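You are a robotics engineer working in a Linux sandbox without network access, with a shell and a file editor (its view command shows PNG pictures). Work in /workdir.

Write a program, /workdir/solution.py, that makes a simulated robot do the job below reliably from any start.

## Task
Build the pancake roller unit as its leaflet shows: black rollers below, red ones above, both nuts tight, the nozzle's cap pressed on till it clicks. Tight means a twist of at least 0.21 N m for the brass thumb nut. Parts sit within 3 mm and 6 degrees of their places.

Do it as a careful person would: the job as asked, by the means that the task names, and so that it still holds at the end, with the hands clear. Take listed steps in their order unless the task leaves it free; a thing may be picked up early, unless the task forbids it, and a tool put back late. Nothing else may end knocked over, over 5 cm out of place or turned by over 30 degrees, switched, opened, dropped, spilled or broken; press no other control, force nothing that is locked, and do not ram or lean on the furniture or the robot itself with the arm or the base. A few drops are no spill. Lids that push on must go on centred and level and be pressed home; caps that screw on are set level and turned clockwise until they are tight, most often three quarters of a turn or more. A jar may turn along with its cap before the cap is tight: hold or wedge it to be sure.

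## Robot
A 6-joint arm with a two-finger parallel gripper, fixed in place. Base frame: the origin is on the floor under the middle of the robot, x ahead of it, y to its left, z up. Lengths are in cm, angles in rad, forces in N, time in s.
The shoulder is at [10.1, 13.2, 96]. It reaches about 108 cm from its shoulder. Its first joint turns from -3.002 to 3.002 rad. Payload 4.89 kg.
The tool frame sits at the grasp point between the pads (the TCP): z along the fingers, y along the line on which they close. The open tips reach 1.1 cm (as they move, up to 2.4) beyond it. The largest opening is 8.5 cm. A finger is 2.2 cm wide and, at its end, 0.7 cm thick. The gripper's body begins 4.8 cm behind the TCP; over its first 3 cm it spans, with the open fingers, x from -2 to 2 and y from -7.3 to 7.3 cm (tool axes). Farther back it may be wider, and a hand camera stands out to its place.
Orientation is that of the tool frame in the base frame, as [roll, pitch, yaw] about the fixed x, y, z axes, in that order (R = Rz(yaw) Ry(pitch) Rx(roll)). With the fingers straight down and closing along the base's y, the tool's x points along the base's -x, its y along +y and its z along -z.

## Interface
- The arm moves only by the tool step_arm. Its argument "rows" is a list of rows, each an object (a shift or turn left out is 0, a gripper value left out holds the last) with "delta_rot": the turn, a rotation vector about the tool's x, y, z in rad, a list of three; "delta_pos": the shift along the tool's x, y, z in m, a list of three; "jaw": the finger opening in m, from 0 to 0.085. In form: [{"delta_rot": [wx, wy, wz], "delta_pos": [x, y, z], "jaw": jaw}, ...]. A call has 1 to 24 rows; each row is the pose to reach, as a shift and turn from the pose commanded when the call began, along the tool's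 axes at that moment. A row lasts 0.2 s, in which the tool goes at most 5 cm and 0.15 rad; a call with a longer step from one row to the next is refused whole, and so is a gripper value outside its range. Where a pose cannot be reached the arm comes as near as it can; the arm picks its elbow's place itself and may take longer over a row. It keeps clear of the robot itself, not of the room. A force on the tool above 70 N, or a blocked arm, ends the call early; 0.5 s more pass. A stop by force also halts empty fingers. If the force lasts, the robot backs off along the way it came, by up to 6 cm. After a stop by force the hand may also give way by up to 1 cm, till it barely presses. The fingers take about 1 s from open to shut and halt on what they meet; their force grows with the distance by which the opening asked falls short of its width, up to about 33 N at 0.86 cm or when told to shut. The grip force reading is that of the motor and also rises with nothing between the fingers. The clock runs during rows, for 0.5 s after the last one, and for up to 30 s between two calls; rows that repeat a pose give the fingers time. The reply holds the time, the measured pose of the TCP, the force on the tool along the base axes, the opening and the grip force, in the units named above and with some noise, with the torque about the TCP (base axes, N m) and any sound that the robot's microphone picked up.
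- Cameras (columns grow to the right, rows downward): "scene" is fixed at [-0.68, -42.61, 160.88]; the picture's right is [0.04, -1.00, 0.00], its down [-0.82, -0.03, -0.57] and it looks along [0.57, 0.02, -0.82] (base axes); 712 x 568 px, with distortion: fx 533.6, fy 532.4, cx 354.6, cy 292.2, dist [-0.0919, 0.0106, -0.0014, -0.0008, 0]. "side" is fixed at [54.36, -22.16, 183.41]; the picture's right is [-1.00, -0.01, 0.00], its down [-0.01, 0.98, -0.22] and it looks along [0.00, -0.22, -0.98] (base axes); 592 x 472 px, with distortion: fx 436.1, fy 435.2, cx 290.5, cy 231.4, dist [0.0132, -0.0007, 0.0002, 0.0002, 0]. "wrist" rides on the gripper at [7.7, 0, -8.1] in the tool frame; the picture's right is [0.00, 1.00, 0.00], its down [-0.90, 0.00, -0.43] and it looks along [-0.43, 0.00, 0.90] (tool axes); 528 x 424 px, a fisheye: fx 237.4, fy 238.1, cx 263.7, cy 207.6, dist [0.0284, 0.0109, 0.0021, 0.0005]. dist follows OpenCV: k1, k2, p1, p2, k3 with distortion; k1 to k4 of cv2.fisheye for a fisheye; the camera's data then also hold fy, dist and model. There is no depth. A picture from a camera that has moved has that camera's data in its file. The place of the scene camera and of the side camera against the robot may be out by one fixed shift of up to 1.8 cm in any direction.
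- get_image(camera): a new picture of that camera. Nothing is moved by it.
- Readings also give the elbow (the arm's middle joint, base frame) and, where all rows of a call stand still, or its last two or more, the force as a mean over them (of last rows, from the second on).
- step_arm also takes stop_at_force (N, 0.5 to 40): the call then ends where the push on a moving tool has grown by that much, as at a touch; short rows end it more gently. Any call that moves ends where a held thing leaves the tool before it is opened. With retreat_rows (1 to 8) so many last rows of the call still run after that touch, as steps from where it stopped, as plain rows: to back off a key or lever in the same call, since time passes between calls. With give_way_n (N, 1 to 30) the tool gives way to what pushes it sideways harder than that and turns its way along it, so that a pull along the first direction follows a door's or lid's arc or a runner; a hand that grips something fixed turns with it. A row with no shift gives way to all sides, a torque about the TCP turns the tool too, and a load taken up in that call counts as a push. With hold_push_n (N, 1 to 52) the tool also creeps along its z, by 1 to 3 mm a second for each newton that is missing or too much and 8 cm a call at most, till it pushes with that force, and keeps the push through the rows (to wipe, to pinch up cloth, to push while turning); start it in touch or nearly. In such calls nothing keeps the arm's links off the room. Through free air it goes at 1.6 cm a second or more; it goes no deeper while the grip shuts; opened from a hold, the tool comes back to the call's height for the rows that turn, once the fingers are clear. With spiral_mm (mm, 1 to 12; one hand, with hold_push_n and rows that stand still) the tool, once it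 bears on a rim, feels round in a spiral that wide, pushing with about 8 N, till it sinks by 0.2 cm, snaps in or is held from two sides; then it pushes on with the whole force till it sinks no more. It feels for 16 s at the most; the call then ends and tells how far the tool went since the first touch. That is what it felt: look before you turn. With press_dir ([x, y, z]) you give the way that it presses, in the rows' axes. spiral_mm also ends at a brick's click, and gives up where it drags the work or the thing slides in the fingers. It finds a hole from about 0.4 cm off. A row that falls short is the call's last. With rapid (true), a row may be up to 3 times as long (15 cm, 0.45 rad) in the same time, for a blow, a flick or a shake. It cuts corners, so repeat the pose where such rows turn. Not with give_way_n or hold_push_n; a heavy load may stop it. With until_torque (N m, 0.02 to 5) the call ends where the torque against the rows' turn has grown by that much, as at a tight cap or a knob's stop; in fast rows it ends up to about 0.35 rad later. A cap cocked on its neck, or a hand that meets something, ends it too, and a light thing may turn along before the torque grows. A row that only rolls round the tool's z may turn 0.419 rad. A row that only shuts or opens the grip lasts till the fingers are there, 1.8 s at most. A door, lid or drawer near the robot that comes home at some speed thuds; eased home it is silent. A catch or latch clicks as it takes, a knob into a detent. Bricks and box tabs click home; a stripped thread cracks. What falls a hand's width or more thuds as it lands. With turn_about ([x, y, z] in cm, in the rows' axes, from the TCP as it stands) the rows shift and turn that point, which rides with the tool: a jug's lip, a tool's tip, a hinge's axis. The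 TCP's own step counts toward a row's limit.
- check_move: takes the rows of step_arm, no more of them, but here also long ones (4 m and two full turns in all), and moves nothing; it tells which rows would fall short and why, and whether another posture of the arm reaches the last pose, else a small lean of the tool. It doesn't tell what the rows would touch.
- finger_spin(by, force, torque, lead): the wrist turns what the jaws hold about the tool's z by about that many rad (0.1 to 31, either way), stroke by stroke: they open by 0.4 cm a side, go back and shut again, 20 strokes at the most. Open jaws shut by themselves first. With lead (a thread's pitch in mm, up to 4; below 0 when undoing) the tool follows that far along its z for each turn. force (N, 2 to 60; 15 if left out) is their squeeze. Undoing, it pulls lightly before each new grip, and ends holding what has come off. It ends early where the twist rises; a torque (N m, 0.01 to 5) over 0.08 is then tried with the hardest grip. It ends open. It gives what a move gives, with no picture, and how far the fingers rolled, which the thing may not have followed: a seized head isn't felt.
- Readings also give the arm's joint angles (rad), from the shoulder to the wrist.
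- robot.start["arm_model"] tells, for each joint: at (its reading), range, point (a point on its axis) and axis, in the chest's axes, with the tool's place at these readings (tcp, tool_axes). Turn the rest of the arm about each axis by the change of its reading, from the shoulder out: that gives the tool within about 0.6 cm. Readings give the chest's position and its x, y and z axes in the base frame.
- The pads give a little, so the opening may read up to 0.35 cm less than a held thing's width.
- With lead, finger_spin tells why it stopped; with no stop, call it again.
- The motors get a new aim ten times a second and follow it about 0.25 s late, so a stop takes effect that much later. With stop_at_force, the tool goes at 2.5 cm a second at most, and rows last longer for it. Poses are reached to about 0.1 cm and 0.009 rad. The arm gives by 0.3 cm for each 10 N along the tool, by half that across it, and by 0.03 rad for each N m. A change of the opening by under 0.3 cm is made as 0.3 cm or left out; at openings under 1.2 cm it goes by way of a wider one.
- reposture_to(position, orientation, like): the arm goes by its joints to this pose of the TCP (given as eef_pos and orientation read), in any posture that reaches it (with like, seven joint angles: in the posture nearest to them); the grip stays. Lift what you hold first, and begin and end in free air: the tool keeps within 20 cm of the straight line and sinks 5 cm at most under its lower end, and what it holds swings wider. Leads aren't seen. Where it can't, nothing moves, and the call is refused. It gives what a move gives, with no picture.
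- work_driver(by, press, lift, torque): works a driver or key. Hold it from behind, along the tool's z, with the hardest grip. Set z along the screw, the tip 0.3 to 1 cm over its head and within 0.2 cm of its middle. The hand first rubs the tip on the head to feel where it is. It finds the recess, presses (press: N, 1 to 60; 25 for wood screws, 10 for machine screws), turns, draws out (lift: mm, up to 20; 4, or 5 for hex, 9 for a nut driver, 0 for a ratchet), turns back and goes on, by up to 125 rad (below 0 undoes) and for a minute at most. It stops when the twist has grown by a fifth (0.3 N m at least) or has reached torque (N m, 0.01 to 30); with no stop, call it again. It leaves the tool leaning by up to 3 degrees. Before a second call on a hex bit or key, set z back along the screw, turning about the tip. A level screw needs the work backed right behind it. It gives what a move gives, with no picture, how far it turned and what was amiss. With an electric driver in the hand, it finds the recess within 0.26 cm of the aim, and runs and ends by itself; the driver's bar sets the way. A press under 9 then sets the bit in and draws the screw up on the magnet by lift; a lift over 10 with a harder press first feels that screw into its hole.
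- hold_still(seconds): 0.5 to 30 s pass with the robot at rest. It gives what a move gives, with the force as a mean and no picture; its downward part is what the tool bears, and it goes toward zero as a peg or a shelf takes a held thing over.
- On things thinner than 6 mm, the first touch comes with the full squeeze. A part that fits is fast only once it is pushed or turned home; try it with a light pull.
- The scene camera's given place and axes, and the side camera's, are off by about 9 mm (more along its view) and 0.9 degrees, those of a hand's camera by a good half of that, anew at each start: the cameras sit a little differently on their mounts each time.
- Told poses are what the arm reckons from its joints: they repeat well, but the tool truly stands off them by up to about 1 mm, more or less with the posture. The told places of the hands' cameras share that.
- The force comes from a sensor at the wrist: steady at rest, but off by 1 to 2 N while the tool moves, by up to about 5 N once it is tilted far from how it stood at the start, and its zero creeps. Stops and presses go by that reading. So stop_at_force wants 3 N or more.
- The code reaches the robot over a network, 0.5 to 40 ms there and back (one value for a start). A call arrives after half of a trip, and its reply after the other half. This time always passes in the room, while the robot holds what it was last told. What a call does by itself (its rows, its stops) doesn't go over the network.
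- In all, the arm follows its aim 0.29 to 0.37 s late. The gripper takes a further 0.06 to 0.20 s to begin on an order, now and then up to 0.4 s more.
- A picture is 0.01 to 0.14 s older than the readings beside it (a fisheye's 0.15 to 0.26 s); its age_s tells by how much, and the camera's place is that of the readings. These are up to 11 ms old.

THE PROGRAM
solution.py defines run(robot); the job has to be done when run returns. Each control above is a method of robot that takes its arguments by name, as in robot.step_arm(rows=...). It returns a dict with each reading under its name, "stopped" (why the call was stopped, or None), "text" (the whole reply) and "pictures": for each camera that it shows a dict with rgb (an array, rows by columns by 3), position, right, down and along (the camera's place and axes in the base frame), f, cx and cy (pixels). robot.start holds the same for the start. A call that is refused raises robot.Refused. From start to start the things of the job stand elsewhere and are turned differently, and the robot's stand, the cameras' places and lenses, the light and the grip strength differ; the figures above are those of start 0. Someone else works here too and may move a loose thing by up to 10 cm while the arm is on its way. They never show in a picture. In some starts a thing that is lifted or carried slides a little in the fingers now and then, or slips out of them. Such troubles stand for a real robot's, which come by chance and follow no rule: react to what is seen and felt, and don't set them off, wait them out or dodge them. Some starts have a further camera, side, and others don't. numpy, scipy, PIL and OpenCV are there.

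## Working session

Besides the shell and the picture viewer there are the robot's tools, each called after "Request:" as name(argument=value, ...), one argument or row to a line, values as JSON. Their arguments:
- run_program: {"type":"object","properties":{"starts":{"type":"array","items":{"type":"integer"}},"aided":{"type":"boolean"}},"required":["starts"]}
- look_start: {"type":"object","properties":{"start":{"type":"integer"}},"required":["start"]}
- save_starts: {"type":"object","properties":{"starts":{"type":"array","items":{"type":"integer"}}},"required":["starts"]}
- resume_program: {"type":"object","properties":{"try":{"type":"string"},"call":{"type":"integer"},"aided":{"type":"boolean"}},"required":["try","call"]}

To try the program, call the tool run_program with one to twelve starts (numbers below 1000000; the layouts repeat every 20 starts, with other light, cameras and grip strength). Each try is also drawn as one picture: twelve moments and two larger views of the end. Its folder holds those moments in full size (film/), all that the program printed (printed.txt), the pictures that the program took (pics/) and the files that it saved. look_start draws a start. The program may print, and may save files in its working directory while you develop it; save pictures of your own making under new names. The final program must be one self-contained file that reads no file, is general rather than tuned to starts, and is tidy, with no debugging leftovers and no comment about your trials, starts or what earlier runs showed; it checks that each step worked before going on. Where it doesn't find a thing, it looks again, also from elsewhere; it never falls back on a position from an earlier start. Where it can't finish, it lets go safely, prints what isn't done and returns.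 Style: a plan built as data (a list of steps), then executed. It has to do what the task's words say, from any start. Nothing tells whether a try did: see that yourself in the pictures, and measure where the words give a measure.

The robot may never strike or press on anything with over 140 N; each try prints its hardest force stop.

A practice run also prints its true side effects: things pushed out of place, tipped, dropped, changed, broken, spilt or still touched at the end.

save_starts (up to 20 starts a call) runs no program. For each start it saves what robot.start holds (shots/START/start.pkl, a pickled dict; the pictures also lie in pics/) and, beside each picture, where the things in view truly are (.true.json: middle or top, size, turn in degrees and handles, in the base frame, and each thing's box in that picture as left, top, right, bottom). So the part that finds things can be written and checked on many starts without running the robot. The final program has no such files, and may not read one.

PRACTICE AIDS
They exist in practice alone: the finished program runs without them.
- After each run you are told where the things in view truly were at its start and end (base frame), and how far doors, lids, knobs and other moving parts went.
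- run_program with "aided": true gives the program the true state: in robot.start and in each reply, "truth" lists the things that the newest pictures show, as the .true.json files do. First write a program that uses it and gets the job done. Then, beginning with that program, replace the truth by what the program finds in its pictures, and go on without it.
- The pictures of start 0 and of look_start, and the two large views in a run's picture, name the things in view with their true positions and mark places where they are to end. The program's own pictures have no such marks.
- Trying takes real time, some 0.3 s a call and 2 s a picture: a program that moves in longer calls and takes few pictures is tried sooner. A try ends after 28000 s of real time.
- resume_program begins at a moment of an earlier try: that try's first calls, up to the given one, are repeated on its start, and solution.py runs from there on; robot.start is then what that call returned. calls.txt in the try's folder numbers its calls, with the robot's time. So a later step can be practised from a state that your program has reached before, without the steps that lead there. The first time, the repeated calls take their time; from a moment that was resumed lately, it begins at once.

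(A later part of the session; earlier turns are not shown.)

View /tmp/a.png

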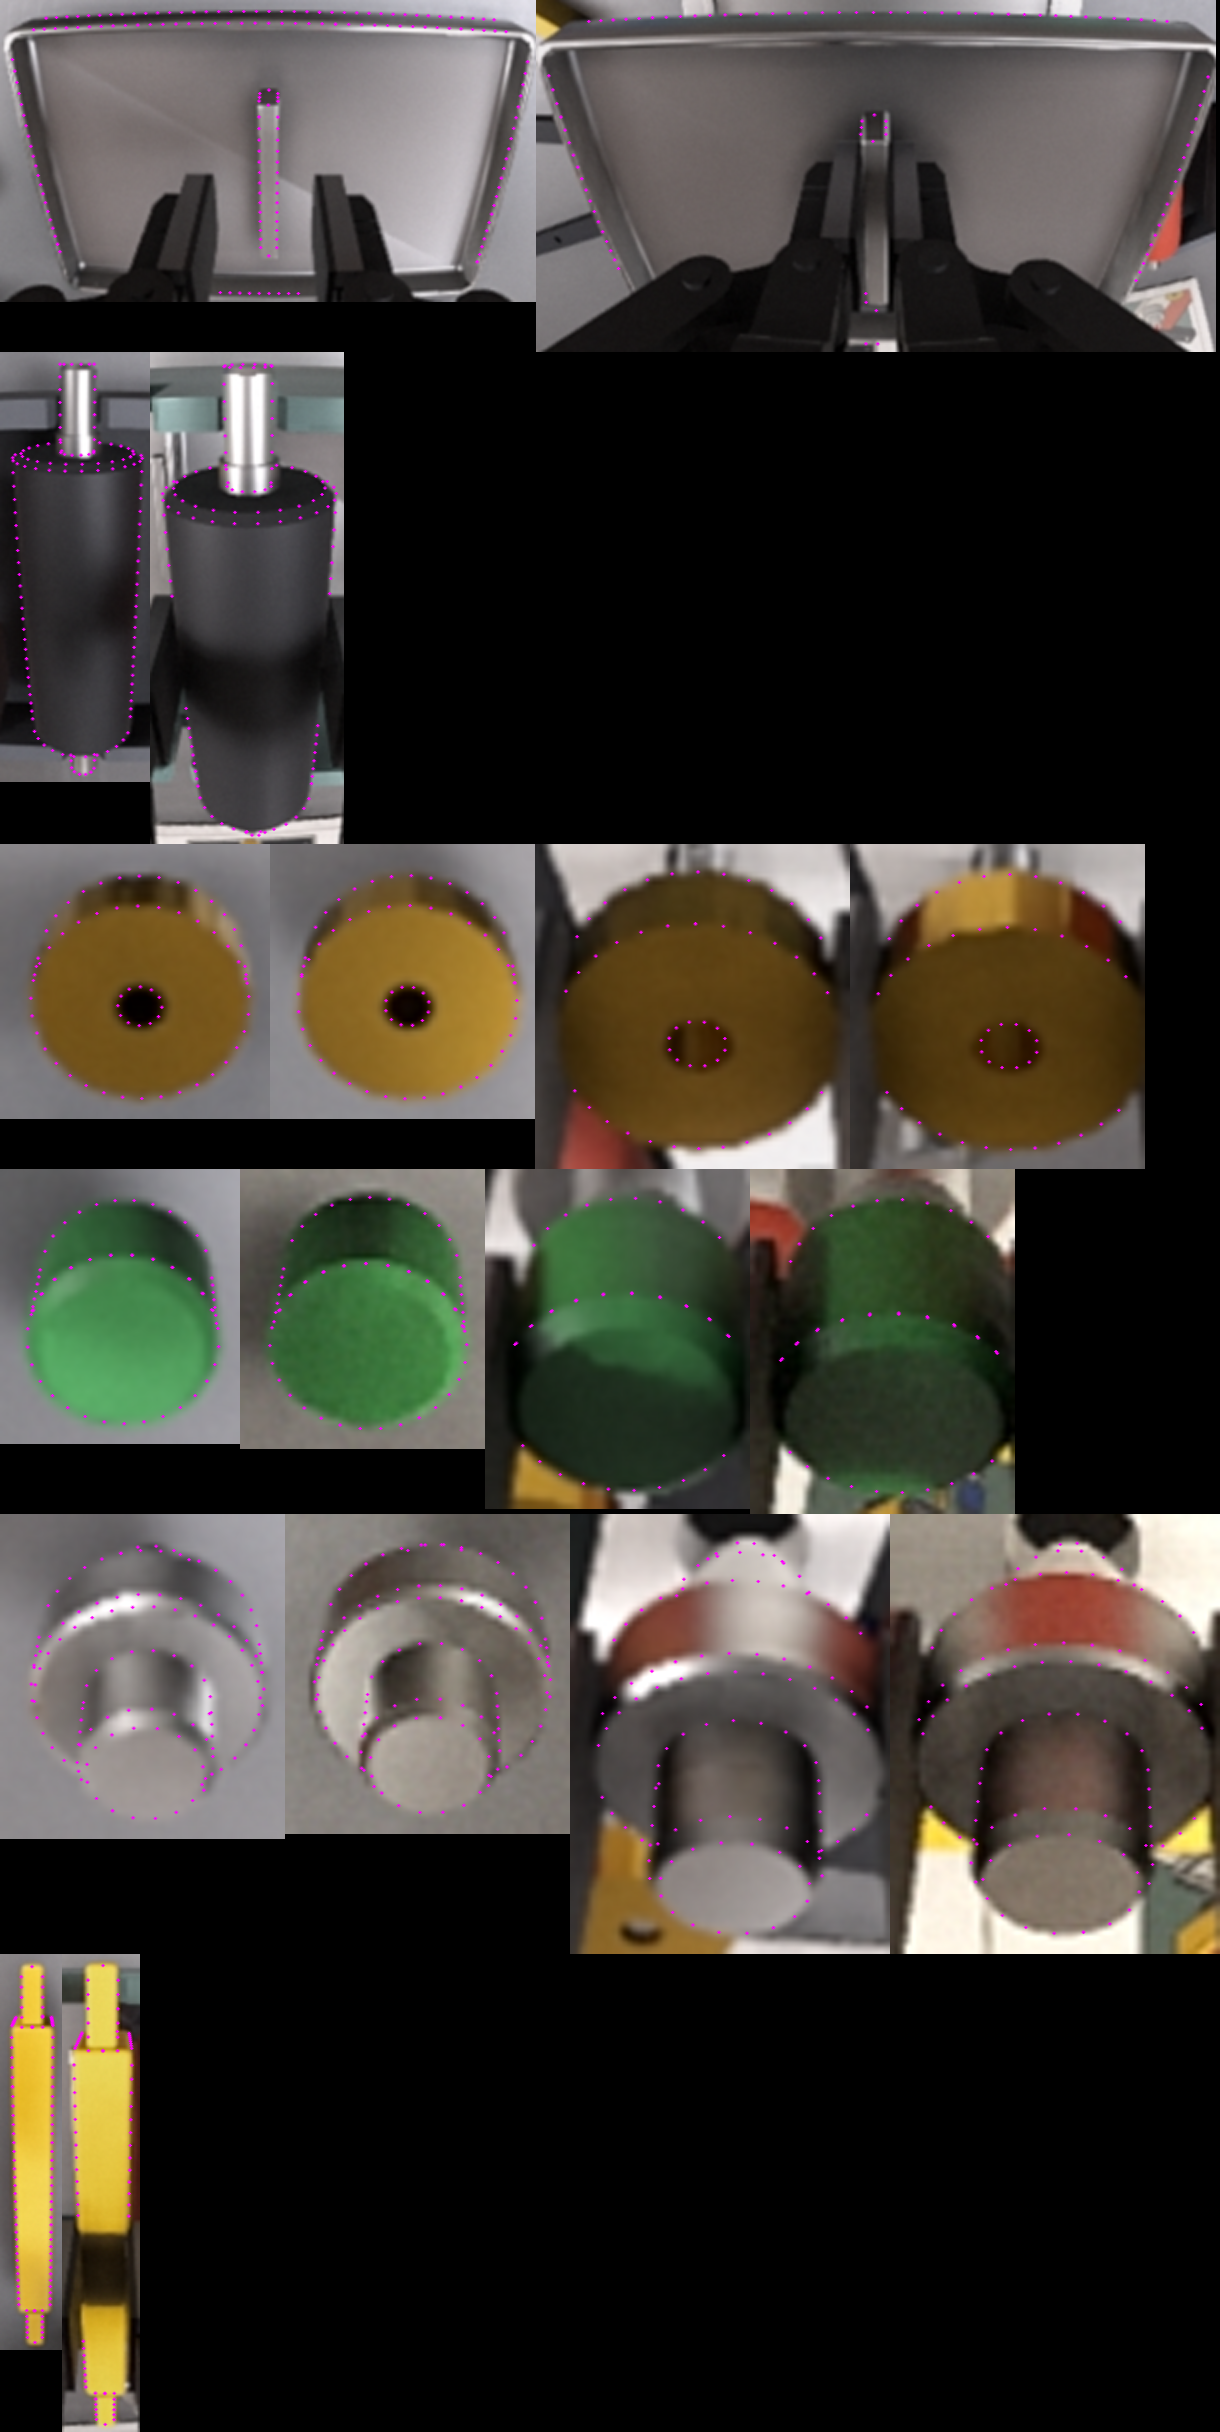

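```bash
cd /workdir && ls && wc -l src/*.py && cat src/a_geom.py src/b_shape.py src/c_parts.py
```

```text
dev
mk.py
pics
runs
shots
solution.py
src
start0
t1.py
   68 src/a_geom.py
  137 src/b_shape.py
  158 src/c_parts.py
  137 src/d_view.py
  139 src/e_fit.py
  128 src/f_arm.py
  168 src/g_grip.py
  384 src/h_job.py
   48 src/i_plan.py
 1367 total
"""Builds the pancake roller unit in the order of its leaflet.

Lengths are in cm, angles in rad, poses are 4 x 4 matrices in the base frame.
Parts are found by colour and outline, then measured by fitting their edges in
pictures of the hand camera, whose mount is calibrated on the way.
"""
from copy import copy
from dataclasses import dataclass, replace
from functools import cached_property, lru_cache
from itertools import islice, product

import cv2
import numpy as np
from scipy.spatial.transform import Rotation

X, Y, Z = np.eye(3)


# ---------------------------------------------------------------- geometry

def pose(p=(0, 0, 0), yaw=0.0, rotvec=None):
    T = np.eye(4)
    T[:3, :3] = Rotation.from_rotvec(yaw * Z if rotvec is None else rotvec).as_matrix()
    T[:3, 3] = p
    return T


def shifted(T, by):
    """The pose T moved along the base axes."""
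    return pose(by) @ T


def inv(T):
    return np.linalg.inv(T)


def apply(T, points):
    return np.asarray(points, float) @ T[:3, :3].T + T[:3, 3]


def rotvec_of(R):
    return Rotation.from_matrix(R[:3, :3]).as_rotvec()


def yaw_of(T):
    return np.arctan2(T[1, 0], T[0, 0])


def wrap(angle, period=2 * np.pi):
    return (angle + period / 2) % period - period / 2


def norm(v):
    return np.linalg.norm(v, axis=-1)


def unit(v):
    return v / (norm(v)[..., None] + 1e-12)


def heading(yaw):
    return np.array([np.cos(yaw), np.sin(yaw), 0.0])


def hand_pose(p, yaw, pitch=0.0):
    """Fingers down with the camera's side towards yaw; pitch raises that side."""
    return pose(p, yaw) @ pose(rotvec=np.pi * X) @ pose(rotvec=pitch * Y)


# ------------------------------------------------------------------ shapes

class Shape:
    """Convex solids that hide and collide, and the edges that a picture shows."""

    def __init__(self, spacing=0.4):
        self.spacing = spacing
        self.solids = []
        self.hull = np.zeros((0, 3))
        self.cones = []
        self.edges = np.zeros((0, 4, 3))

    def _edge(self, points, tangent, normal_a, normal_b):
        rows = np.stack(np.broadcast_arrays(points, tangent, normal_a, normal_b), 1)
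        self.edges = np.concatenate([self.edges, rows])

    def line(self, a, b, normal_a, normal_b):
        a, b = np.array(a, float), np.array(b, float)
        count = max(1, int(norm(b - a) / self.spacing))
        steps = (np.arange(count)[:, None] + 1.0) / (count + 1)
        self._edge(a + steps * (b - a), unit(b - a), normal_a, normal_b)
        return self

    def outline(self, polygon, axes, low, high):
        """Edges of an anticlockwise polygon in axes[:2], drawn out along axes[2]."""
        u, v, w = axes
        points = np.array(polygon, float) @ np.array([u, v])
        sides = unit(np.roll(points, -1, 0) - points)
        normals = np.cross(sides, np.cross(u, v))
        for i, a in enumerate(points):
            b = points[(i + 1) % len(points)]
            self.line(a + low * w, b + low * w, normals[i], -w)
            self.line(a + high * w, b + high * w, normals[i], w)
            if sides[i] @ sides[i - 1] < 0.87:
                self.line(a + low * w, a + high * w, normals[i], normals[i - 1])
        return self

    def prism(self, polygon, axes, low, high, edges=True):
        u, v, w = axes
        points = np.array(polygon, float) @ np.array([u, v])
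        normals = np.cross(unit(np.roll(points, -1, 0) - points), np.cross(u, v))
        self.solids.append((np.vstack([normals, w, -w]),
                            np.r_[(normals * points).sum(1), high, -low]))
        ends = [points + low * w, points + high * w]
        for a, b in [ends] + [(end, np.roll(end, 1, 0)) for end in ends]:
            count = int(min(norm(b - a).max(), 24)) + 2
            self.hull = np.vstack([self.hull, *np.linspace(a, b, count)])
        return self.outline(polygon, axes, low, high) if edges else self

    def box(self, xs, ys, zs, edges=True):
        polygon = [(xs[0], ys[0]), (xs[1], ys[0]), (xs[1], ys[1]), (xs[0], ys[1])]
        return self.prism(polygon, (X, Y, Z), *zs, edges=edges)

    def circle(self, centre, radius, axis=Z, faces=((0, 1), (0, 1))):
        """The edge between two faces, whose normals are given outwards and along the axis."""
        count = max(12, int(2 * np.pi * radius / self.spacing))
        angles = 2 * np.pi * (np.arange(count)[:, None] + 0.5) / count
        out = np.cos(angles) * Y + np.sin(angles) * np.cross(axis, Y)
        self._edge(np.array(centre) + radius * out, np.cross(axis, out), *(a * out + b * axis for a, b in faces))
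        return self

    def lathe(self, profile, centre=(0, 0, 0), axis=Z):
        """A round solid whose profile, as (radius, height), is given from the bottom up."""
        centre, side = np.array(centre, float), np.cross(axis, Y)
        points = np.array([(0, profile[0][1]), *profile, (0, profile[-1][1])], float)
        normals = unit(np.diff(points, axis=0))[:, ::-1] * [1, -1]
        angles = np.arange(12) * np.pi / 6
        for i, (radius, height) in enumerate(profile):
            self.circle(centre + height * axis, radius, axis, normals[i:i + 2])
        for (below, low), (above, high) in zip(profile, profile[1:]):
            if high > low:
                ring = min(below, above) * np.c_[np.cos(angles), np.sin(angles)] + [centre @ Y, centre @ side]
                self.prism(ring, (Y, side, axis), low, high, False)
            if high > low + 0.45:
                self.cones.append((centre + low * axis, centre + high * axis, below, above))
        return self

    def moved(self, T):
        shape, R = Shape(self.spacing), T[:3, :3]
        shape.solids = [(normals @ R.T, offsets + normals @ R.T @ T[:3, 3]) for normals, offsets in self.solids]
        shape.hull = apply(T, self.hull)
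        shape.cones = [(apply(T, start), apply(T, end), *radii) for start, end, *radii in self.cones]
        shape.edges = self.edges @ R.T + np.outer([1, 0, 0, 0], T[:3, 3])
        return shape

    def samples(self, eye):
        """Edge points that face the eye, their directions, and their outward sides."""
        points, tangents, a, b = self.edges.transpose(1, 0, 2)
        sight = unit(eye - points)
        face_a, face_b = (a * sight).sum(1), (b * sight).sum(1)
        keep = np.maximum(face_a, face_b) > 0.05
        rim = np.minimum(face_a, face_b) < 0.05
        found = [(points[keep], tangents[keep], ((a + b) * rim[:, None])[keep])]
        for start, end, below, above in self.cones:
            axis, length = unit(end - start), norm(end - start)
            level = (eye - start) @ axis
            across = eye - start - level * axis
            near = (below + (above - below) * level / length) / (norm(across) + 1e-9)
            if abs(near) > 0.77:
                continue
            count = max(2, int(length / self.spacing))
            steps = (np.arange(count)[:, None] + 1.0) / (count + 1)
            for sign in (-1, 1):
                out = near * unit(across) + sign * np.sqrt(1 - near ** 2) * np.cross(axis, unit(across))
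                a, b = start + below * out, end + above * out
                found.append((a + steps * (b - a), np.tile(unit(b - a), (count, 1)), np.tile(out, (count, 1))))
        return [np.concatenate(column) for column in zip(*found)]

    def hides(self, eye, points, margin):
        """Which points lie behind the solids, grown by margin, as seen from the eye."""
        hidden = np.zeros(len(points), bool)
        for normals, offsets in self.solids:
            slope = (points - eye) @ normals.T
            room = offsets + margin - normals @ eye
            reach = room / np.where(np.abs(slope) < 1e-9, 1e-9, slope)
            enter = np.where(slope < 0, reach, 0).max(1)
            leave = np.where(slope >= 0, reach, 1).min(1)
            hidden |= enter < np.minimum(leave, 1)
        return hidden

    def distance(self, points):
        """About how far each point lies outside the solids."""
        gaps = [(points @ normals.T - offsets).max(1) for normals, offsets in self.solids]
        return np.min(gaps, 0)


def clearance(shape, T, others):
    """The smallest gap between a shape at T and the other bodies, up to 3 cm."""
    gaps = [3.0]
    for other in others:
        between = inv(T) @ other.pose
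        for solid, points in ((shape, apply(between, other.shape.hull)),
                              (other.shape, apply(inv(between), shape.hull))):
            near = ((points > solid.hull.min(0) - 3) & (points < solid.hull.max(0) + 3)).all(1)
            gaps.append(solid.distance(points[near]).min(initial=3))
    return min(gaps)


# ------------------------------------------------------- the kit and the hand

WALL_TOP, WALL_Y, WALL_HALF, WALL_END, FLOOR = 9.85, 6.2, 0.4, 10.2, 1.0
ROLLER_X, WIPER_X, PIN_X, STUD_TOP, PIN_TOP = 4.8, 7.45, 9.2, 13.2, 11.3
SIDES = (-1, 1)
SLOTS = ((WIPER_X, 0.37, 7.05), (ROLLER_X, 0.58, 4.55), (-ROLLER_X, 0.58, 4.55))


def both(half):
    return -half, half


def frame_shape():
    shape = Shape(0.5).box(both(10.8), both(7.5), (0, FLOOR), False)
    for side in (-1, 1):
        ys = side * WALL_Y - WALL_HALF, side * WALL_Y + WALL_HALF
        profile, end = [(-WALL_END, FLOOR), (WALL_END, FLOOR), (WALL_END, WALL_TOP)], WALL_END
        for x, half, bottom in SLOTS:
            flank = [(half + 0.15, WALL_TOP), (half, WALL_TOP - 0.3), (half, bottom)]
            profile += [(x + dx, z) for dx, z in flank] + [(x - dx, z) for dx, z in flank[::-1]]
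            shape.box((x + half, end), ys, (0, WALL_TOP), False)
            shape.box((x - half - 0.1, x + half + 0.1), ys, (0, bottom), False)
            end = x - half
        shape.box((-WALL_END, end), ys, (0, WALL_TOP), False)
        shape.outline(profile + [(-WALL_END, WALL_TOP)], (X, Z, Y), *ys)
        for x, top in ((-PIN_X, PIN_TOP), (0, STUD_TOP), (PIN_X, PIN_TOP)):
            shape.lathe([(0.3, WALL_TOP), (0.3, top)], (x, side * WALL_Y, 0))
        shape.box((side * 8.95 - 0.25, side * 8.95 + 0.25), both(2.9), (FLOOR, 1.6), False)
    return shape


def pan_shape(a=5.5, b=8.5, ia=5.3, ib=8.25, h=1.55, fa=3.0, fb=0.3, fh=1.8, fl=0.3, z0=0.05):
    shape = Shape().box(both(fa), both(fb), (fl, fh)).box(both(a), both(b), (z0, fl), False)
    for side, (out, along, half, rim, length) in product(SIDES, ((X, Y, a, ia, b), (Y, X, b, ib, a))):
        out, end = side * out, (length - 0.7) * along
        shape.prism([(rim, -length), (half, -length), (half, length), (rim, length)], (out, along, Z), z0, 1.4, False)
        for middle, faces in ((half * out + z0 * Z, (out, -Z)), (rim * out + h * Z, (Z, Z))):
            shape.line(middle - end, middle + end, *faces)
    return shape


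def roller_shape(r=1.8, l=5.0, cr=0.1, cl=0.1, ar=0.5, al=7.5):
    half = [(r, l - cl), (r - cr, l), (ar, l), (ar, al)]
    return Shape().lathe([(radius, -x) for radius, x in half[::-1]] + half, axis=X)


def cradle_shape():
    """The piece of rack round one roller."""
    shape = Shape().box(both(7.0), both(3.1), (-2.5, -2.1), False)
    return shape.box((5.6, 7.0), both(3.1), (-2.5, -0.6), False).box((-7.0, -5.6), both(3.1), (-2.5, -0.6), False)


def spacer_shape():
    flank = [(0.36, 0), (0.5, 0.22), (0.5, 2.98), (0.36, 3.2)]
    flange = [(0.6, 0.38), (0.84, 0.38), (0.84, 2.82), (0.6, 2.82), (0.47, 2.57), (0.47, 0.63)]
    shape = Shape(0.2).prism(flank + [(-x, z) for x, z in flank[::-1]], (X, Z, Y), *both(0.47))
    return shape.prism(flange, (Y, Z, X), *both(1.09)).prism(flange, (-Y, Z, X), *both(1.09))


def wiper_shape():
    return (Shape(0.3).box(both(5.2), both(0.6), (0, 2.7))
            .box((5.2, 6.9), both(0.3), (0, 2.7)).box((-6.9, -5.2), both(0.3), (0, 2.7)))


def bar_shape(half_length, half_width, holes):
    shape = Shape(0.3).box(both(half_length), both(half_width), (0, 1.0))
    for x, radius in holes:
        shape.circle((x, 0, 1.0), radius)
    return shape


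def round_shape(*profile, hole=None):
    shape = Shape(0.25).lathe(profile)
    return shape.circle((0, 0, profile[-1][1]), hole) if hole else shape


def leaflet_shape():
    shape = Shape(1.0).prism([(0, 0), (0, 0.5), (-16.5, 29.1), (-17, 0)], (Y, Z, X), -21.07, 21.07, False)
    face = unit(np.array([0, 28.6, 16.5]))
    corners = [(-21.07, -16.5, 29.1), (-21.07, 0, 0.5), (21.07, 0, 0.5), (21.07, -16.5, 29.1)]
    for a, b in zip(corners, corners[1:]):
        shape.line(a, b, face, face)
    return shape


def tip_reach(opening):
    """How far the fingertips stand beyond the TCP."""
    return np.sqrt(5.7 ** 2 - (opening / 2 - 0.6) ** 2) - 3.28


@lru_cache(maxsize=None)
def hand_shape(opening, camera=True):
    """Fingers, links, palm and camera in the tool frame."""
    gap, tip = opening / 2, tip_reach(opening)
    finger = [(gap, tip), (gap, tip - 3.8), (gap + 1.5, tip - 3.8), (gap + 1.3, tip - 1.0), (gap + 0.7, tip)]
    inner = [(gap, tip - 4.1), (0.7, -8.5), (2.2, -8.5), (gap + 1.5, tip - 4.1)]
    outer = [(gap + 1.3, tip - 3.7), (gap + 0.5, tip - 4.8), (3.0, -9.0), (6.8, -9.0), (6.3 + gap / 7, -6.0 - gap / 2),
             (gap + 3.0, tip - 4.6)]
    shape = Shape()
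    for side in (Y, -Y):
        for polygon, half in ((finger, 1.12), (inner, 1.95), (outer, 1.3)):
            shape.prism(cv2.convexHull(np.float32(polygon))[:, 0], (side, Z, X), -half, half, False)
    shape.prism([(-2, -7), (-3.7, -10), (-3.7, -22), (3.7, -22), (3.7, -10), (2, -7)], (X, Z, Y), -3.9, 3.9, False)
    if camera:
        shape.box((-5.4, -3), both(2.7), (-16, -8), False).box((3.7, 6.3), both(1.2), (-14, -10.2), False)
        shape.box((6.3, 10), both(1.8), (-12, -7.4), False)
    return shape


@dataclass(eq=False)
class Kind:
    """A sort of thing, with its origin under its middle (a roller's on its axis)."""
    name: str
    shape: Shape
    level: float  # height of the outline by which it is found
    colour: tuple  # ranges of log red/green, log blue/green and log lightness
    period: float = np.pi  # the turn after which it looks the same; 0 if round
    rest: float = 0.0  # height of its origin above the bench where it is kept
    least: float = 2.05  # the merit that a find needs
    righted: "Kind" = None  # if it has fallen over: what it is once stood up
    fall: np.ndarray = None  # and the pose of that in it

    @property
    def upright(self):
        return self.righted.upright if self.righted else self


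def fallen(kind, level, period, spin=0.0, tilt=np.pi / 2, **changes):
    """The kind, spun about its axis and then tipped over with its top towards -x."""
    turn = pose(rotvec=-tilt * Y) @ pose(yaw=spin)
    hull = apply(turn, kind.shape.hull)
    fall = shifted(turn, [-(hull[:, 0].min() + hull[:, 0].max()) / 2, 0, -hull[:, 2].min()])
    return replace(kind, name=f"fallen {kind.name}", shape=kind.shape.moved(fall), level=level,
                   period=period, righted=kind, fall=fall, **changes)


ANY = (-9, 9)
GREY = ((-0.06, 0.08), (-0.08, 0.1))
FRAME = Kind("frame", frame_shape(), WALL_TOP, ((-0.3, -0.1), (-0.1, 0.03), ANY), 2 * np.pi)
LEAFLET = Kind("leaflet", leaflet_shape(), 0.5, ((-0.03, 0.1), (-0.2, -0.04), (0, 9)), 2 * np.pi)
PAN = Kind("crumb pan", pan_shape(), 1.5, (*GREY, ANY))
BLACK = Kind("black roller", roller_shape(), 0.0, (*GREY, (-9, -0.4)), rest=2.5)
RED = Kind("red roller", roller_shape(), 0.0, ((0.45, 9), (-0.35, 0), ANY), rest=2.5)
SPACER = Kind("spacer", spacer_shape(), 2.82, ((-9, -0.12), (0.25, 9), ANY))
WIPER = Kind("wiper", wiper_shape(), 2.7, ((-0.1, 0.25), (-9, -0.35), (-0.4, 9)))
KEEPER = Kind("keeper bar", bar_shape(10.2, 0.9, [(-PIN_X, 0.37), (0, 0.37), (PIN_X, 0.37)]), 1.0,
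              (*GREY, (-9, -0.35)), least=2.7)
BRIDGE = Kind("bridge", bar_shape(7.6, 1.7, [(-WALL_Y, 0.38), (0, 0.81), (WALL_Y, 0.38)]), 1.0,
              (*GREY, (0.35, 9)), least=2.6)
NUT = Kind("thumb nut", round_shape((0.9, 0), (0.9, 0.5), (1.37, 0.5), (1.37, 1.6), hole=0.3), 1.6, ((-0.05, 0.35), (-9, -0.2), ANY), 0)
NOZZLE = Kind("nozzle", round_shape((0.4, 0), (0.7, 0.8), (0.7, 2.1), (1.5, 2.1), (1.5, 3.25), (1.35, 3.4), (0.76, 3.4), (0.76, 4.65), (0.68, 4.8)), 3.4,
              (*GREY, ANY), 0, least=1.85)
CAP = Kind("cap", round_shape((1.17, 0), (1.17, 1.7), (1.0, 1.9)), 1.9, ((-9, -0.25), (-9, -0.2), ANY), 0)
STAND = Kind("stand", round_shape((2.4, 0), (2.4, 0.4), (1.1, 0.4), (1.1, 2.9), hole=0.8), 2.9, (*GREY, (-9, -0.2)), 0)
SPACER_ON_EDGE = fallen(SPACER, 2.18, np.pi)
SPACER_ON_FACE = fallen(SPACER, 1.68, np.pi, spin=np.pi / 2)
```

```bash
cd /workdir && cat src/d_view.py src/e_fit.py src/f_arm.py
```

```text
# ---------------------------------------------------------------- pictures

class View:
    """A picture with its lens, its told pose and the correction of its mount."""

    def __init__(self, picture, mount=None):
        self.rgb = np.asarray(picture["rgb"])[..., :3].astype(np.float32)
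        axes = np.array([picture["right"], picture["down"], picture["along"]], float).T
        self.told = pose(picture["position"], rotvec=rotvec_of(axes))
        self.mount = np.eye(4) if mount is None else mount
        self.focal = np.array([picture["f"], picture.get("fy", picture["f"])])
        self.centre = np.array([picture["cx"], picture["cy"]])
        self.dist = np.array(picture.get("dist", np.zeros(5)), float)
        self.fisheye = picture.get("model") == "fisheye"
        self.size = np.array(self.rgb.shape[1::-1])
        self.blockers = []

    @cached_property
    def tints(self):
        """Log red/green, log blue/green and log lightness against the picture's grey."""
        logs = np.log(self.rgb + 8)
        tints = np.dstack([logs[..., 0] - logs[..., 1], logs[..., 2] - logs[..., 1], logs.mean(-1)])
        middling = tints[(self.rgb.min(-1) > 60) & (self.rgb.max(-1) < 225)][::7]
        grey = np.zeros(3)
        for radius in (0.2, 0.12, 0.08):
            near = middling[norm(middling[:, :2] - grey[:2]) < radius]
            grey = np.median(near, 0) if len(near) else np.r_[grey[:2], tints[..., 2].mean()]
        return (tints - grey).astype(np.float32)

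    def likeness(self, colour):
        """For each pixel, how well it fits the ranges of a colour, from 0 to 1."""
        low, high = np.float32(colour).T
        beyond = np.maximum(low - self.tints, self.tints - high) / np.float32([0.05, 0.05, 0.15])
        return np.clip(1 - beyond.max(-1), 0, 1)

    @property
    def pose(self):
        return self.told @ self.mount

    @property
    def eye(self):
        return self.pose[:3, 3]

    def project(self, points):
        x, y, z = np.moveaxis((points - self.eye) @ self.pose[:3, :3], -1, 0)
        if self.fisheye:
            r = np.hypot(x, y) + 1e-9
            angle = np.arctan2(r, z)
            scale = angle * np.polyval(np.r_[self.dist[3::-1], 1], angle ** 2) / r
            flat = x * scale, y * scale
        else:
            z = np.maximum(z, 1e-3)
            x, y = np.clip(x / z, -1.3, 1.3), np.clip(y / z, -1.3, 1.3)
            k1, k2, p1, p2, k3 = self.dist
            r2 = x * x + y * y
            scale = np.polyval([k3, k2, k1, 1], r2)
            flat = (x * scale + 2 * p1 * x * y + p2 * (r2 + 2 * x * x),
                    y * scale + 2 * p2 * x * y + p1 * (r2 + 2 * y * y))
        return np.stack(flat, -1) * self.focal + self.centre

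    def shows(self, points, border=4):
        """Which points lie inside the picture."""
        pixels = self.project(points)
        inside = ((pixels > border) & (pixels < self.size - 1 - border)).all(-1)
        if self.fisheye:
            inside &= norm(pixels - self.centre) < 0.5 * self.size[0] - border
        return inside

    def sees(self, points, others=()):
        """Which points lie inside the picture and are hidden by nothing known."""
        seen = self.shows(points)
        for shape, T, margin in self.blockers + list(others):
            back = inv(T)
            seen[seen] = ~shape.hides(apply(back, self.eye), apply(back, points[seen]), margin)
        return seen

    def sample(self, pixels, image=None):
        pixels = pixels.astype(np.float32)
        return cv2.remap(self.rgb if image is None else image, pixels[..., 0], pixels[..., 1],
                         cv2.INTER_LINEAR, borderMode=cv2.BORDER_REPLICATE)


# ------------------------------------------------------------ edge fitting

STEP = 0.5


class Edges:
    """Contrast along the normals of a shape's edges in one view."""

    def __init__(self, view, shape, T, reach, others=()):
        points, tangents, outward = shape.samples(apply(inv(T), view.eye))
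        points, tangents, outward = apply(T, points), tangents @ T[:3, :3].T, outward @ T[:3, :3].T
        seen = view.sees(points, [(shape, T, -0.03), *others])
        self.view, self.points, self.count = view, points[seen], int(seen.sum())
        self.offsets = np.arange(-reach - STEP, reach + 1.5 * STEP, STEP)
        if not self.count:
            return
        pixels = view.project(self.points)
        slopes = np.stack([(view.project(self.points + 0.01 * e) - pixels) / 0.01 for e in (X, Y, Z)], -1)
        along = unit(np.einsum("nij,nj->ni", slopes, tangents[seen]))
        normal = np.c_[along[:, 1], -along[:, 0]]
        self.gain = np.einsum("ni,nij->nj", normal, slopes)
        side = np.sign((self.gain * outward[seen]).sum(1))
        self.rim = side != 0
        side[~self.rim] = 1
        normal, self.gain = normal * side[:, None], self.gain * side[:, None]
        steps = np.arange(-reach - 2 * STEP, reach + 2.5 * STEP, STEP)
        lines = pixels[:, None] + steps[:, None] * normal[:, None]
        self.colours = sum(view.sample(lines + k * along[:, None]) for k in (-1, 0, 1)) / 3
        level = np.sqrt(self.colours + 20) * 20
        self.contrast = norm(level[:, 2:] - level[:, :-2]) / np.sqrt(3)

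    def peaks(self, spread):
        """The offset of the likeliest edge on each normal, and how much it counts."""
        c, rows = self.contrast, np.arange(self.count)
        crest = (c[:, 1:-1] >= c[:, :-2]) & (c[:, 1:-1] > c[:, 2:])
        worth = crest * np.sqrt(c[:, 1:-1]) * np.exp(-0.5 * (self.offsets[1:-1] / spread) ** 2)
        i = worth.argmax(1) + 1
        left, top, right = c[rows, i - 1], c[rows, i], c[rows, i + 1]
        fine = 0.5 * (left - right) / np.minimum(left - 2 * top + right, -1e-6)
        weight = np.clip((top - 2.5) / 6, 0, 1) * (worth.max(1) > 0)
        return self.offsets[i] + STEP * np.clip(fine, -1, 1), weight

    def by_body(self, T):
        """Pixels per shift and turn of the body, along its own axes."""
        R = T[:3, :3]
        return np.hstack([self.gain @ R, np.cross(self.points - T[:3, 3], self.gain) @ R])

    def by_mount(self):
        return -self.by_body(self.view.pose)


def nudge(T, twist):
    return T @ pose(twist[:3], rotvec=twist[3:])



@dataclass(eq=False)
class Body:
    shape: Shape
    pose: np.ndarray
    kind: Kind = None
    merit: float = 0.0


UPRIGHT = (2, 2, 1e-3, 1e-4, 1e-4, 0.3)
COARSE, FINE = (5, 4, 3, 2, 1.5, 1, 1), (2, 1.5, 1, 1)


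def fit(body, views, slack=UPRIGHT, spreads=FINE, others=(), mount=None, pivot=None):
    """Moves the body, and the views' mount if it is given, till the edges match.

    slack tells how far the body may shift and turn along the axes of the pivot,
    by default its own. The result is the share of its visible edges that the
    pictures then show.
    """
    pivot = body.pose if pivot is None else pivot
    in_pivot = inv(pivot) @ body.pose
    stiffness = np.r_[slack, [0.6] * 3 + [0.015] * 3 if mount is not None else [1e-6] * 6] ** -2.0
    moved, support = np.zeros(12), 0.0
    hiding = [(other.shape, other.pose, 0.03) for other in others if other is not body]
    for spread in spreads:
        found = [Edges(view, body.shape, body.pose, max(2, 2 * spread), hiding) for view in views]
        found = [edges for edges in found if edges.count]
        if sum(edges.count for edges in found) < 12:
            return 0.0
        gain = np.vstack([np.hstack([edges.by_body(pivot), edges.by_mount()]) for edges in found])
        offsets, weights = map(np.concatenate, zip(*[edges.peaks(spread) for edges in found]))
        step = np.zeros(12)
        for width in (1, 0.7, 0.5, 0.5, 0.5):
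            w = weights / (1 + ((offsets - gain @ step) / (width * spread)) ** 2) ** 2 / spread ** 2
            step = np.linalg.solve(gain.T @ (w[:, None] * gain) + np.diag(stiffness),
                                   gain.T @ (w * offsets) - stiffness * moved)
        moved += step
        pivot = nudge(pivot, step[:6])
        body.pose = pivot @ in_pivot
        if mount is not None:
            mount[:] = nudge(mount, step[6:])
        support = np.mean(weights * (np.abs(offsets - gain @ step) < 0.8))
    return support


# --------------------------------------------------------------- searching

CELL = 0.25


def square(half, step):
    """The points of a level grid round the origin."""
    line = np.arange(-round(half / step), round(half / step) + 1) * step
    return np.dstack([*np.meshgrid(line, line), np.zeros((len(line),) * 2)])


def chart(views, centre, half, colour, others):
    """Level maps of edge direction, of the colour, and of bare bench, over all views."""
    coarse = centre + square(half, 1.0)
    size = (len(coarse) - 1) * round(1 / CELL) + 1
    index = np.float32(np.dstack(np.meshgrid(*[np.arange(size) * CELL] * 2)))
    total = np.zeros((size, size, 5), np.float32)
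    for view in views:
        seen = view.sees(coarse.reshape(-1, 3), [(o.shape, o.pose, -0.03) for o in others])
        sight = view.eye - coarse
        weight = seen.reshape(coarse.shape[:2]) * unit(sight)[..., 2] ** 3 * (30 / norm(sight)) ** 2
        pixels, weight = (cv2.remap(np.float32(m), index, None, cv2.INTER_LINEAR)
                          for m in (view.project(coarse), weight))
        level = view.sample(pixels, cv2.GaussianBlur(np.sqrt(view.rgb + 20), (0, 0), 0.7))
        gx, gy = (cv2.Sobel(level, -1, *order, scale=1 / 8) for order in ((1, 0), (0, 1)))
        xx, yy, xy = ((a * b).mean(-1) for a, b in ((gx, gx), (gy, gy), (gx, gy)))
        soft = xx + yy + 0.2 ** 2
        total += weight[..., None] * np.dstack([
            (yy - xx) / soft, -2 * xy / soft, view.sample(pixels, view.likeness(colour)),
            view.sample(pixels, view.likeness((*GREY, ANY))), np.ones_like(soft)])
    return total[..., :4] / (total[..., 4:] + 0.03)


def stencil(kind, yaw):
    """What the maps of a chart should hold round a thing turned by yaw."""
    turn = pose(yaw=yaw)
    points, tangents, _ = kind.shape.samples(1000 * Z)
    flat = (np.abs(points[:, 2] - kind.level) < 0.06) & (np.abs(tangents[:, 2]) < 0.1)
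    points, tangents = apply(turn, points[flat]), apply(turn, tangents[flat])
    cells = square(norm(points[:, :2]).max() + 1.5, CELL)
    layers = np.zeros(cells.shape[:2] + (4,), np.float32)
    column, row = np.round(points[:, :2] / CELL + len(cells) // 2).astype(int).T
    angle = 2 * np.arctan2(tangents[:, 1], tangents[:, 0])
    np.add.at(layers[..., :2], (row, column), np.c_[np.cos(angle), np.sin(angle)] / len(points))
    local = apply(inv(turn), cells.reshape(-1, 3)) + (kind.level - 0.05) * Z
    gap = kind.shape.distance(local).reshape(cells.shape[:2])
    inside, ring = gap <= 0, (gap > 0.6) & (gap < 1.4)
    layers[..., 2] = inside / inside.sum() - 0.5 * ring / ring.sum()
    layers[..., 3] = ring / ring.sum()
    return layers


def is_free(body, others):
    return clearance(body.shape, body.pose, others) > -0.3


def candidates(kind, views, centre, half, others):
    """Poses of a kind of thing on the bench, whose height centre gives, likeliest first."""
    half = round(half)
    centre = centre + kind.rest * Z
    maps = chart(views, centre + kind.level * Z, half, kind.colour, others)
    length = norm(kind.shape.hull[:, :2]).max()
    yaws = np.linspace(0, kind.period, int(kind.period * max(min(length, 12), 3) / 0.6) + 1, endpoint=False)
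    best, best_yaw = np.full(maps.shape[:2], -1.0), np.zeros(maps.shape[:2])
    for yaw in yaws:
        layers = stencil(kind, yaw)
        along, across, colour, bare = (
            cv2.filter2D(maps[..., k], -1, layers[..., k], borderType=cv2.BORDER_CONSTANT) for k in range(4))
        score = along + across + colour - 2 * np.clip(0.5 - bare, 0, 1)
        best_yaw[score > best] = yaw
        best = np.maximum(best, score)
    rows, columns = np.nonzero(best == cv2.dilate(best, np.ones((5, 5))))
    for i in np.argsort(-best[rows, columns])[:300]:
        r, c = rows[i], columns[i]
        T = pose(centre + [c * CELL - half, r * CELL - half, 0], best_yaw[r, c])
        body = Body(kind.shape, T, kind, best[r, c])
        if is_free(body, others):
            yield body


def find(kinds, count, views, centre, half, others):
    """Up to count things of these kinds that the views show within half of centre."""
    tried = [body for kind in kinds for body in
             islice(candidates(kind, views, centre, half, others), count + (16 if kind is NOZZLE else 6))]
    for body in tried:
        support = fit(body, views, UPRIGHT, (3, 2, 1.5, 1), others)
        body.merit = body.merit + 2 * support if support > 0.35 else 0
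    found = []
    for body in sorted(tried, key=lambda body: -body.merit):
        if body.merit > body.kind.least and len(found) < count and is_free(body, others + found):
            found.append(body)
    return found

# --------------------------------------------------------------------- arm

SHOULDER = np.array([6.0, 0.0, 96.0])
SIDE_OFFSET, ARM_LENGTH, WRIST_LENGTH, HAND_LENGTH = 13.35, 81.0, 10.0, 24.2
WRIST_RADIUS, ROLL_LIMIT = 6.5, 2.95
ROW_SHIFT, ROW_TURN, CALL_ROWS = 4.0, 0.14, 20


class Trouble(Exception):
    """A step did not work as it should."""


class Lost(Trouble):
    """A part is no longer where it was known to be."""

    def __init__(self, how, near):
        super().__init__(how)
        self.near = near


def wrist_frame(position, fingers):
    """The centre of the wrist, the arm's radial direction, and the wrist's axis."""
    centre = position - HAND_LENGTH * fingers - SHOULDER
    bearing = np.arctan2(centre[1], centre[0]) - np.arcsin(SIDE_OFFSET / max(norm(centre[:2]), 20))
    return centre, heading(bearing), unit(np.cross(fingers, heading(bearing + np.pi / 2)))


def wrist_joints(T):
    """The middles of the wrist's three housings."""
    centre, radial, axis = wrist_frame(T[:3, 3], T[:3, 2])
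    first = centre - WRIST_LENGTH * axis
    return SHOULDER + [centre, first, first - SIDE_OFFSET * np.cross(Z, radial)]


def spare_reach(T):
    centre, radial, axis = wrist_frame(T[:3, 3], T[:3, 2])
    centre = centre - WRIST_LENGTH * axis
    return ARM_LENGTH - np.hypot(centre @ radial, centre[2])


def roll_of(T):
    """The angle of the last joint."""
    axis = wrist_frame(T[:3, 3], T[:3, 2])[2]
    return np.arctan2(np.cross(T[:3, 0], axis) @ T[:3, 2], -axis @ T[:3, 0])


def reachable(T, spare=0.0):
    return spare_reach(T) >= spare and abs(roll_of(T)) <= ROLL_LIMIT


def drawn_in(T):
    """The pose T, moved towards the shoulder if the arm is too short for it."""
    for _ in range(4):
        T = shifted(T, min(spare_reach(T), 0) * unit((T[:3, 3] - SHOULDER) * [1, 1, 0]))
    return T


def straight(a, b, step=ROW_SHIFT):
    """Poses from a to b along a line."""
    change = inv(a) @ b
    shift, turn = change[:3, 3], rotvec_of(change)
    count = int(max(norm(shift) / step, norm(turn) / ROW_TURN)) + 1
    return [a @ pose(shift * k / count, rotvec=turn * k / count) for k in range(1, count + 1)]


def joined(poses):
    return [T for a, b in zip(poses, poses[1:]) for T in straight(a, b)]


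def nearest(poses, T):
    return min(poses, key=lambda other: norm((other - T)[:3, 3]))


def upward(T, height):
    """Poses from T up by height, drawn in where the arm is too short."""
    return [T] + [drawn_in(shifted(T, h * Z)) for h in np.linspace(0, height, int(height / 2.5) + 2)[1:]]


def sweep(a, b):
    """Poses from a to b that turn the way which keeps the last joint off its stop."""
    short, paths = wrap(yaw_of(b) - yaw_of(a)), []
    for turn in (short, short - np.copysign(2 * np.pi, short)):
        lean = rotvec_of(inv(a) @ pose(yaw=-turn) @ b)
        count = int(max(norm((b - a)[:3, 3]) / 3.3, (abs(turn) + norm(lean)) / 0.13)) + 1
        path = []
        for t in np.linspace(0, 1, count + 1):
            T = pose(yaw=t * turn) @ a @ pose(rotvec=t * lean)
            T[:3, 3] = (a + t * (b - a))[:3, 3]
            path.append(drawn_in(T))
        paths.append(path)
    return min(paths, key=lambda path: np.abs(np.diff([roll_of(T) for T in path])).max() > np.pi)


class Arm:
    """Moves the hand to poses in the base frame and keeps its last readings."""

    def __init__(self, robot):
        self.robot, self.sounds = robot, []
        self.read(robot.start)
        self.aim = self.pose

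    def read(self, reply):
        self.reply = reply
        self.pose = pose(reply["eef_pos"], rotvec=Rotation.from_euler("xyz", reply["orientation"]).as_rotvec())
        self.opening = reply["grip_width"]
        self.sounds += [reply["heard"]] if reply.get("heard") else []
        return reply

    def follow(self, path, jaw=None, rest=0, **options):
        """Runs through the poses; False if the arm was stopped on the way."""
        path = path + path[-1:] * rest
        while path:
            count = len(path) if len(path) <= CALL_ROWS + rest and len(path) <= 22 else CALL_ROWS
            chunk, path = path[:count], path[count:]
            changes = [inv(self.aim) @ T for T in chunk]
            rows = [{"delta_pos": (T[:3, 3] / 100).tolist(), "delta_rot": rotvec_of(T).tolist()}
                    for T in changes]
            if jaw is not None:
                rows[0]["jaw"] = float(jaw) / 100
            reply = self.read(self.robot.step_arm(rows=rows, **options))
            if reply["stopped"] or "out of reach" in reply["text"]:
                on_line = "row's line" in (reply["stopped"] or "")
                self.aim = nearest(straight(self.aim, chunk[-1], 0.01), self.pose) if on_line else self.pose
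                return False
            self.aim = chunk[-1]
        return True
```

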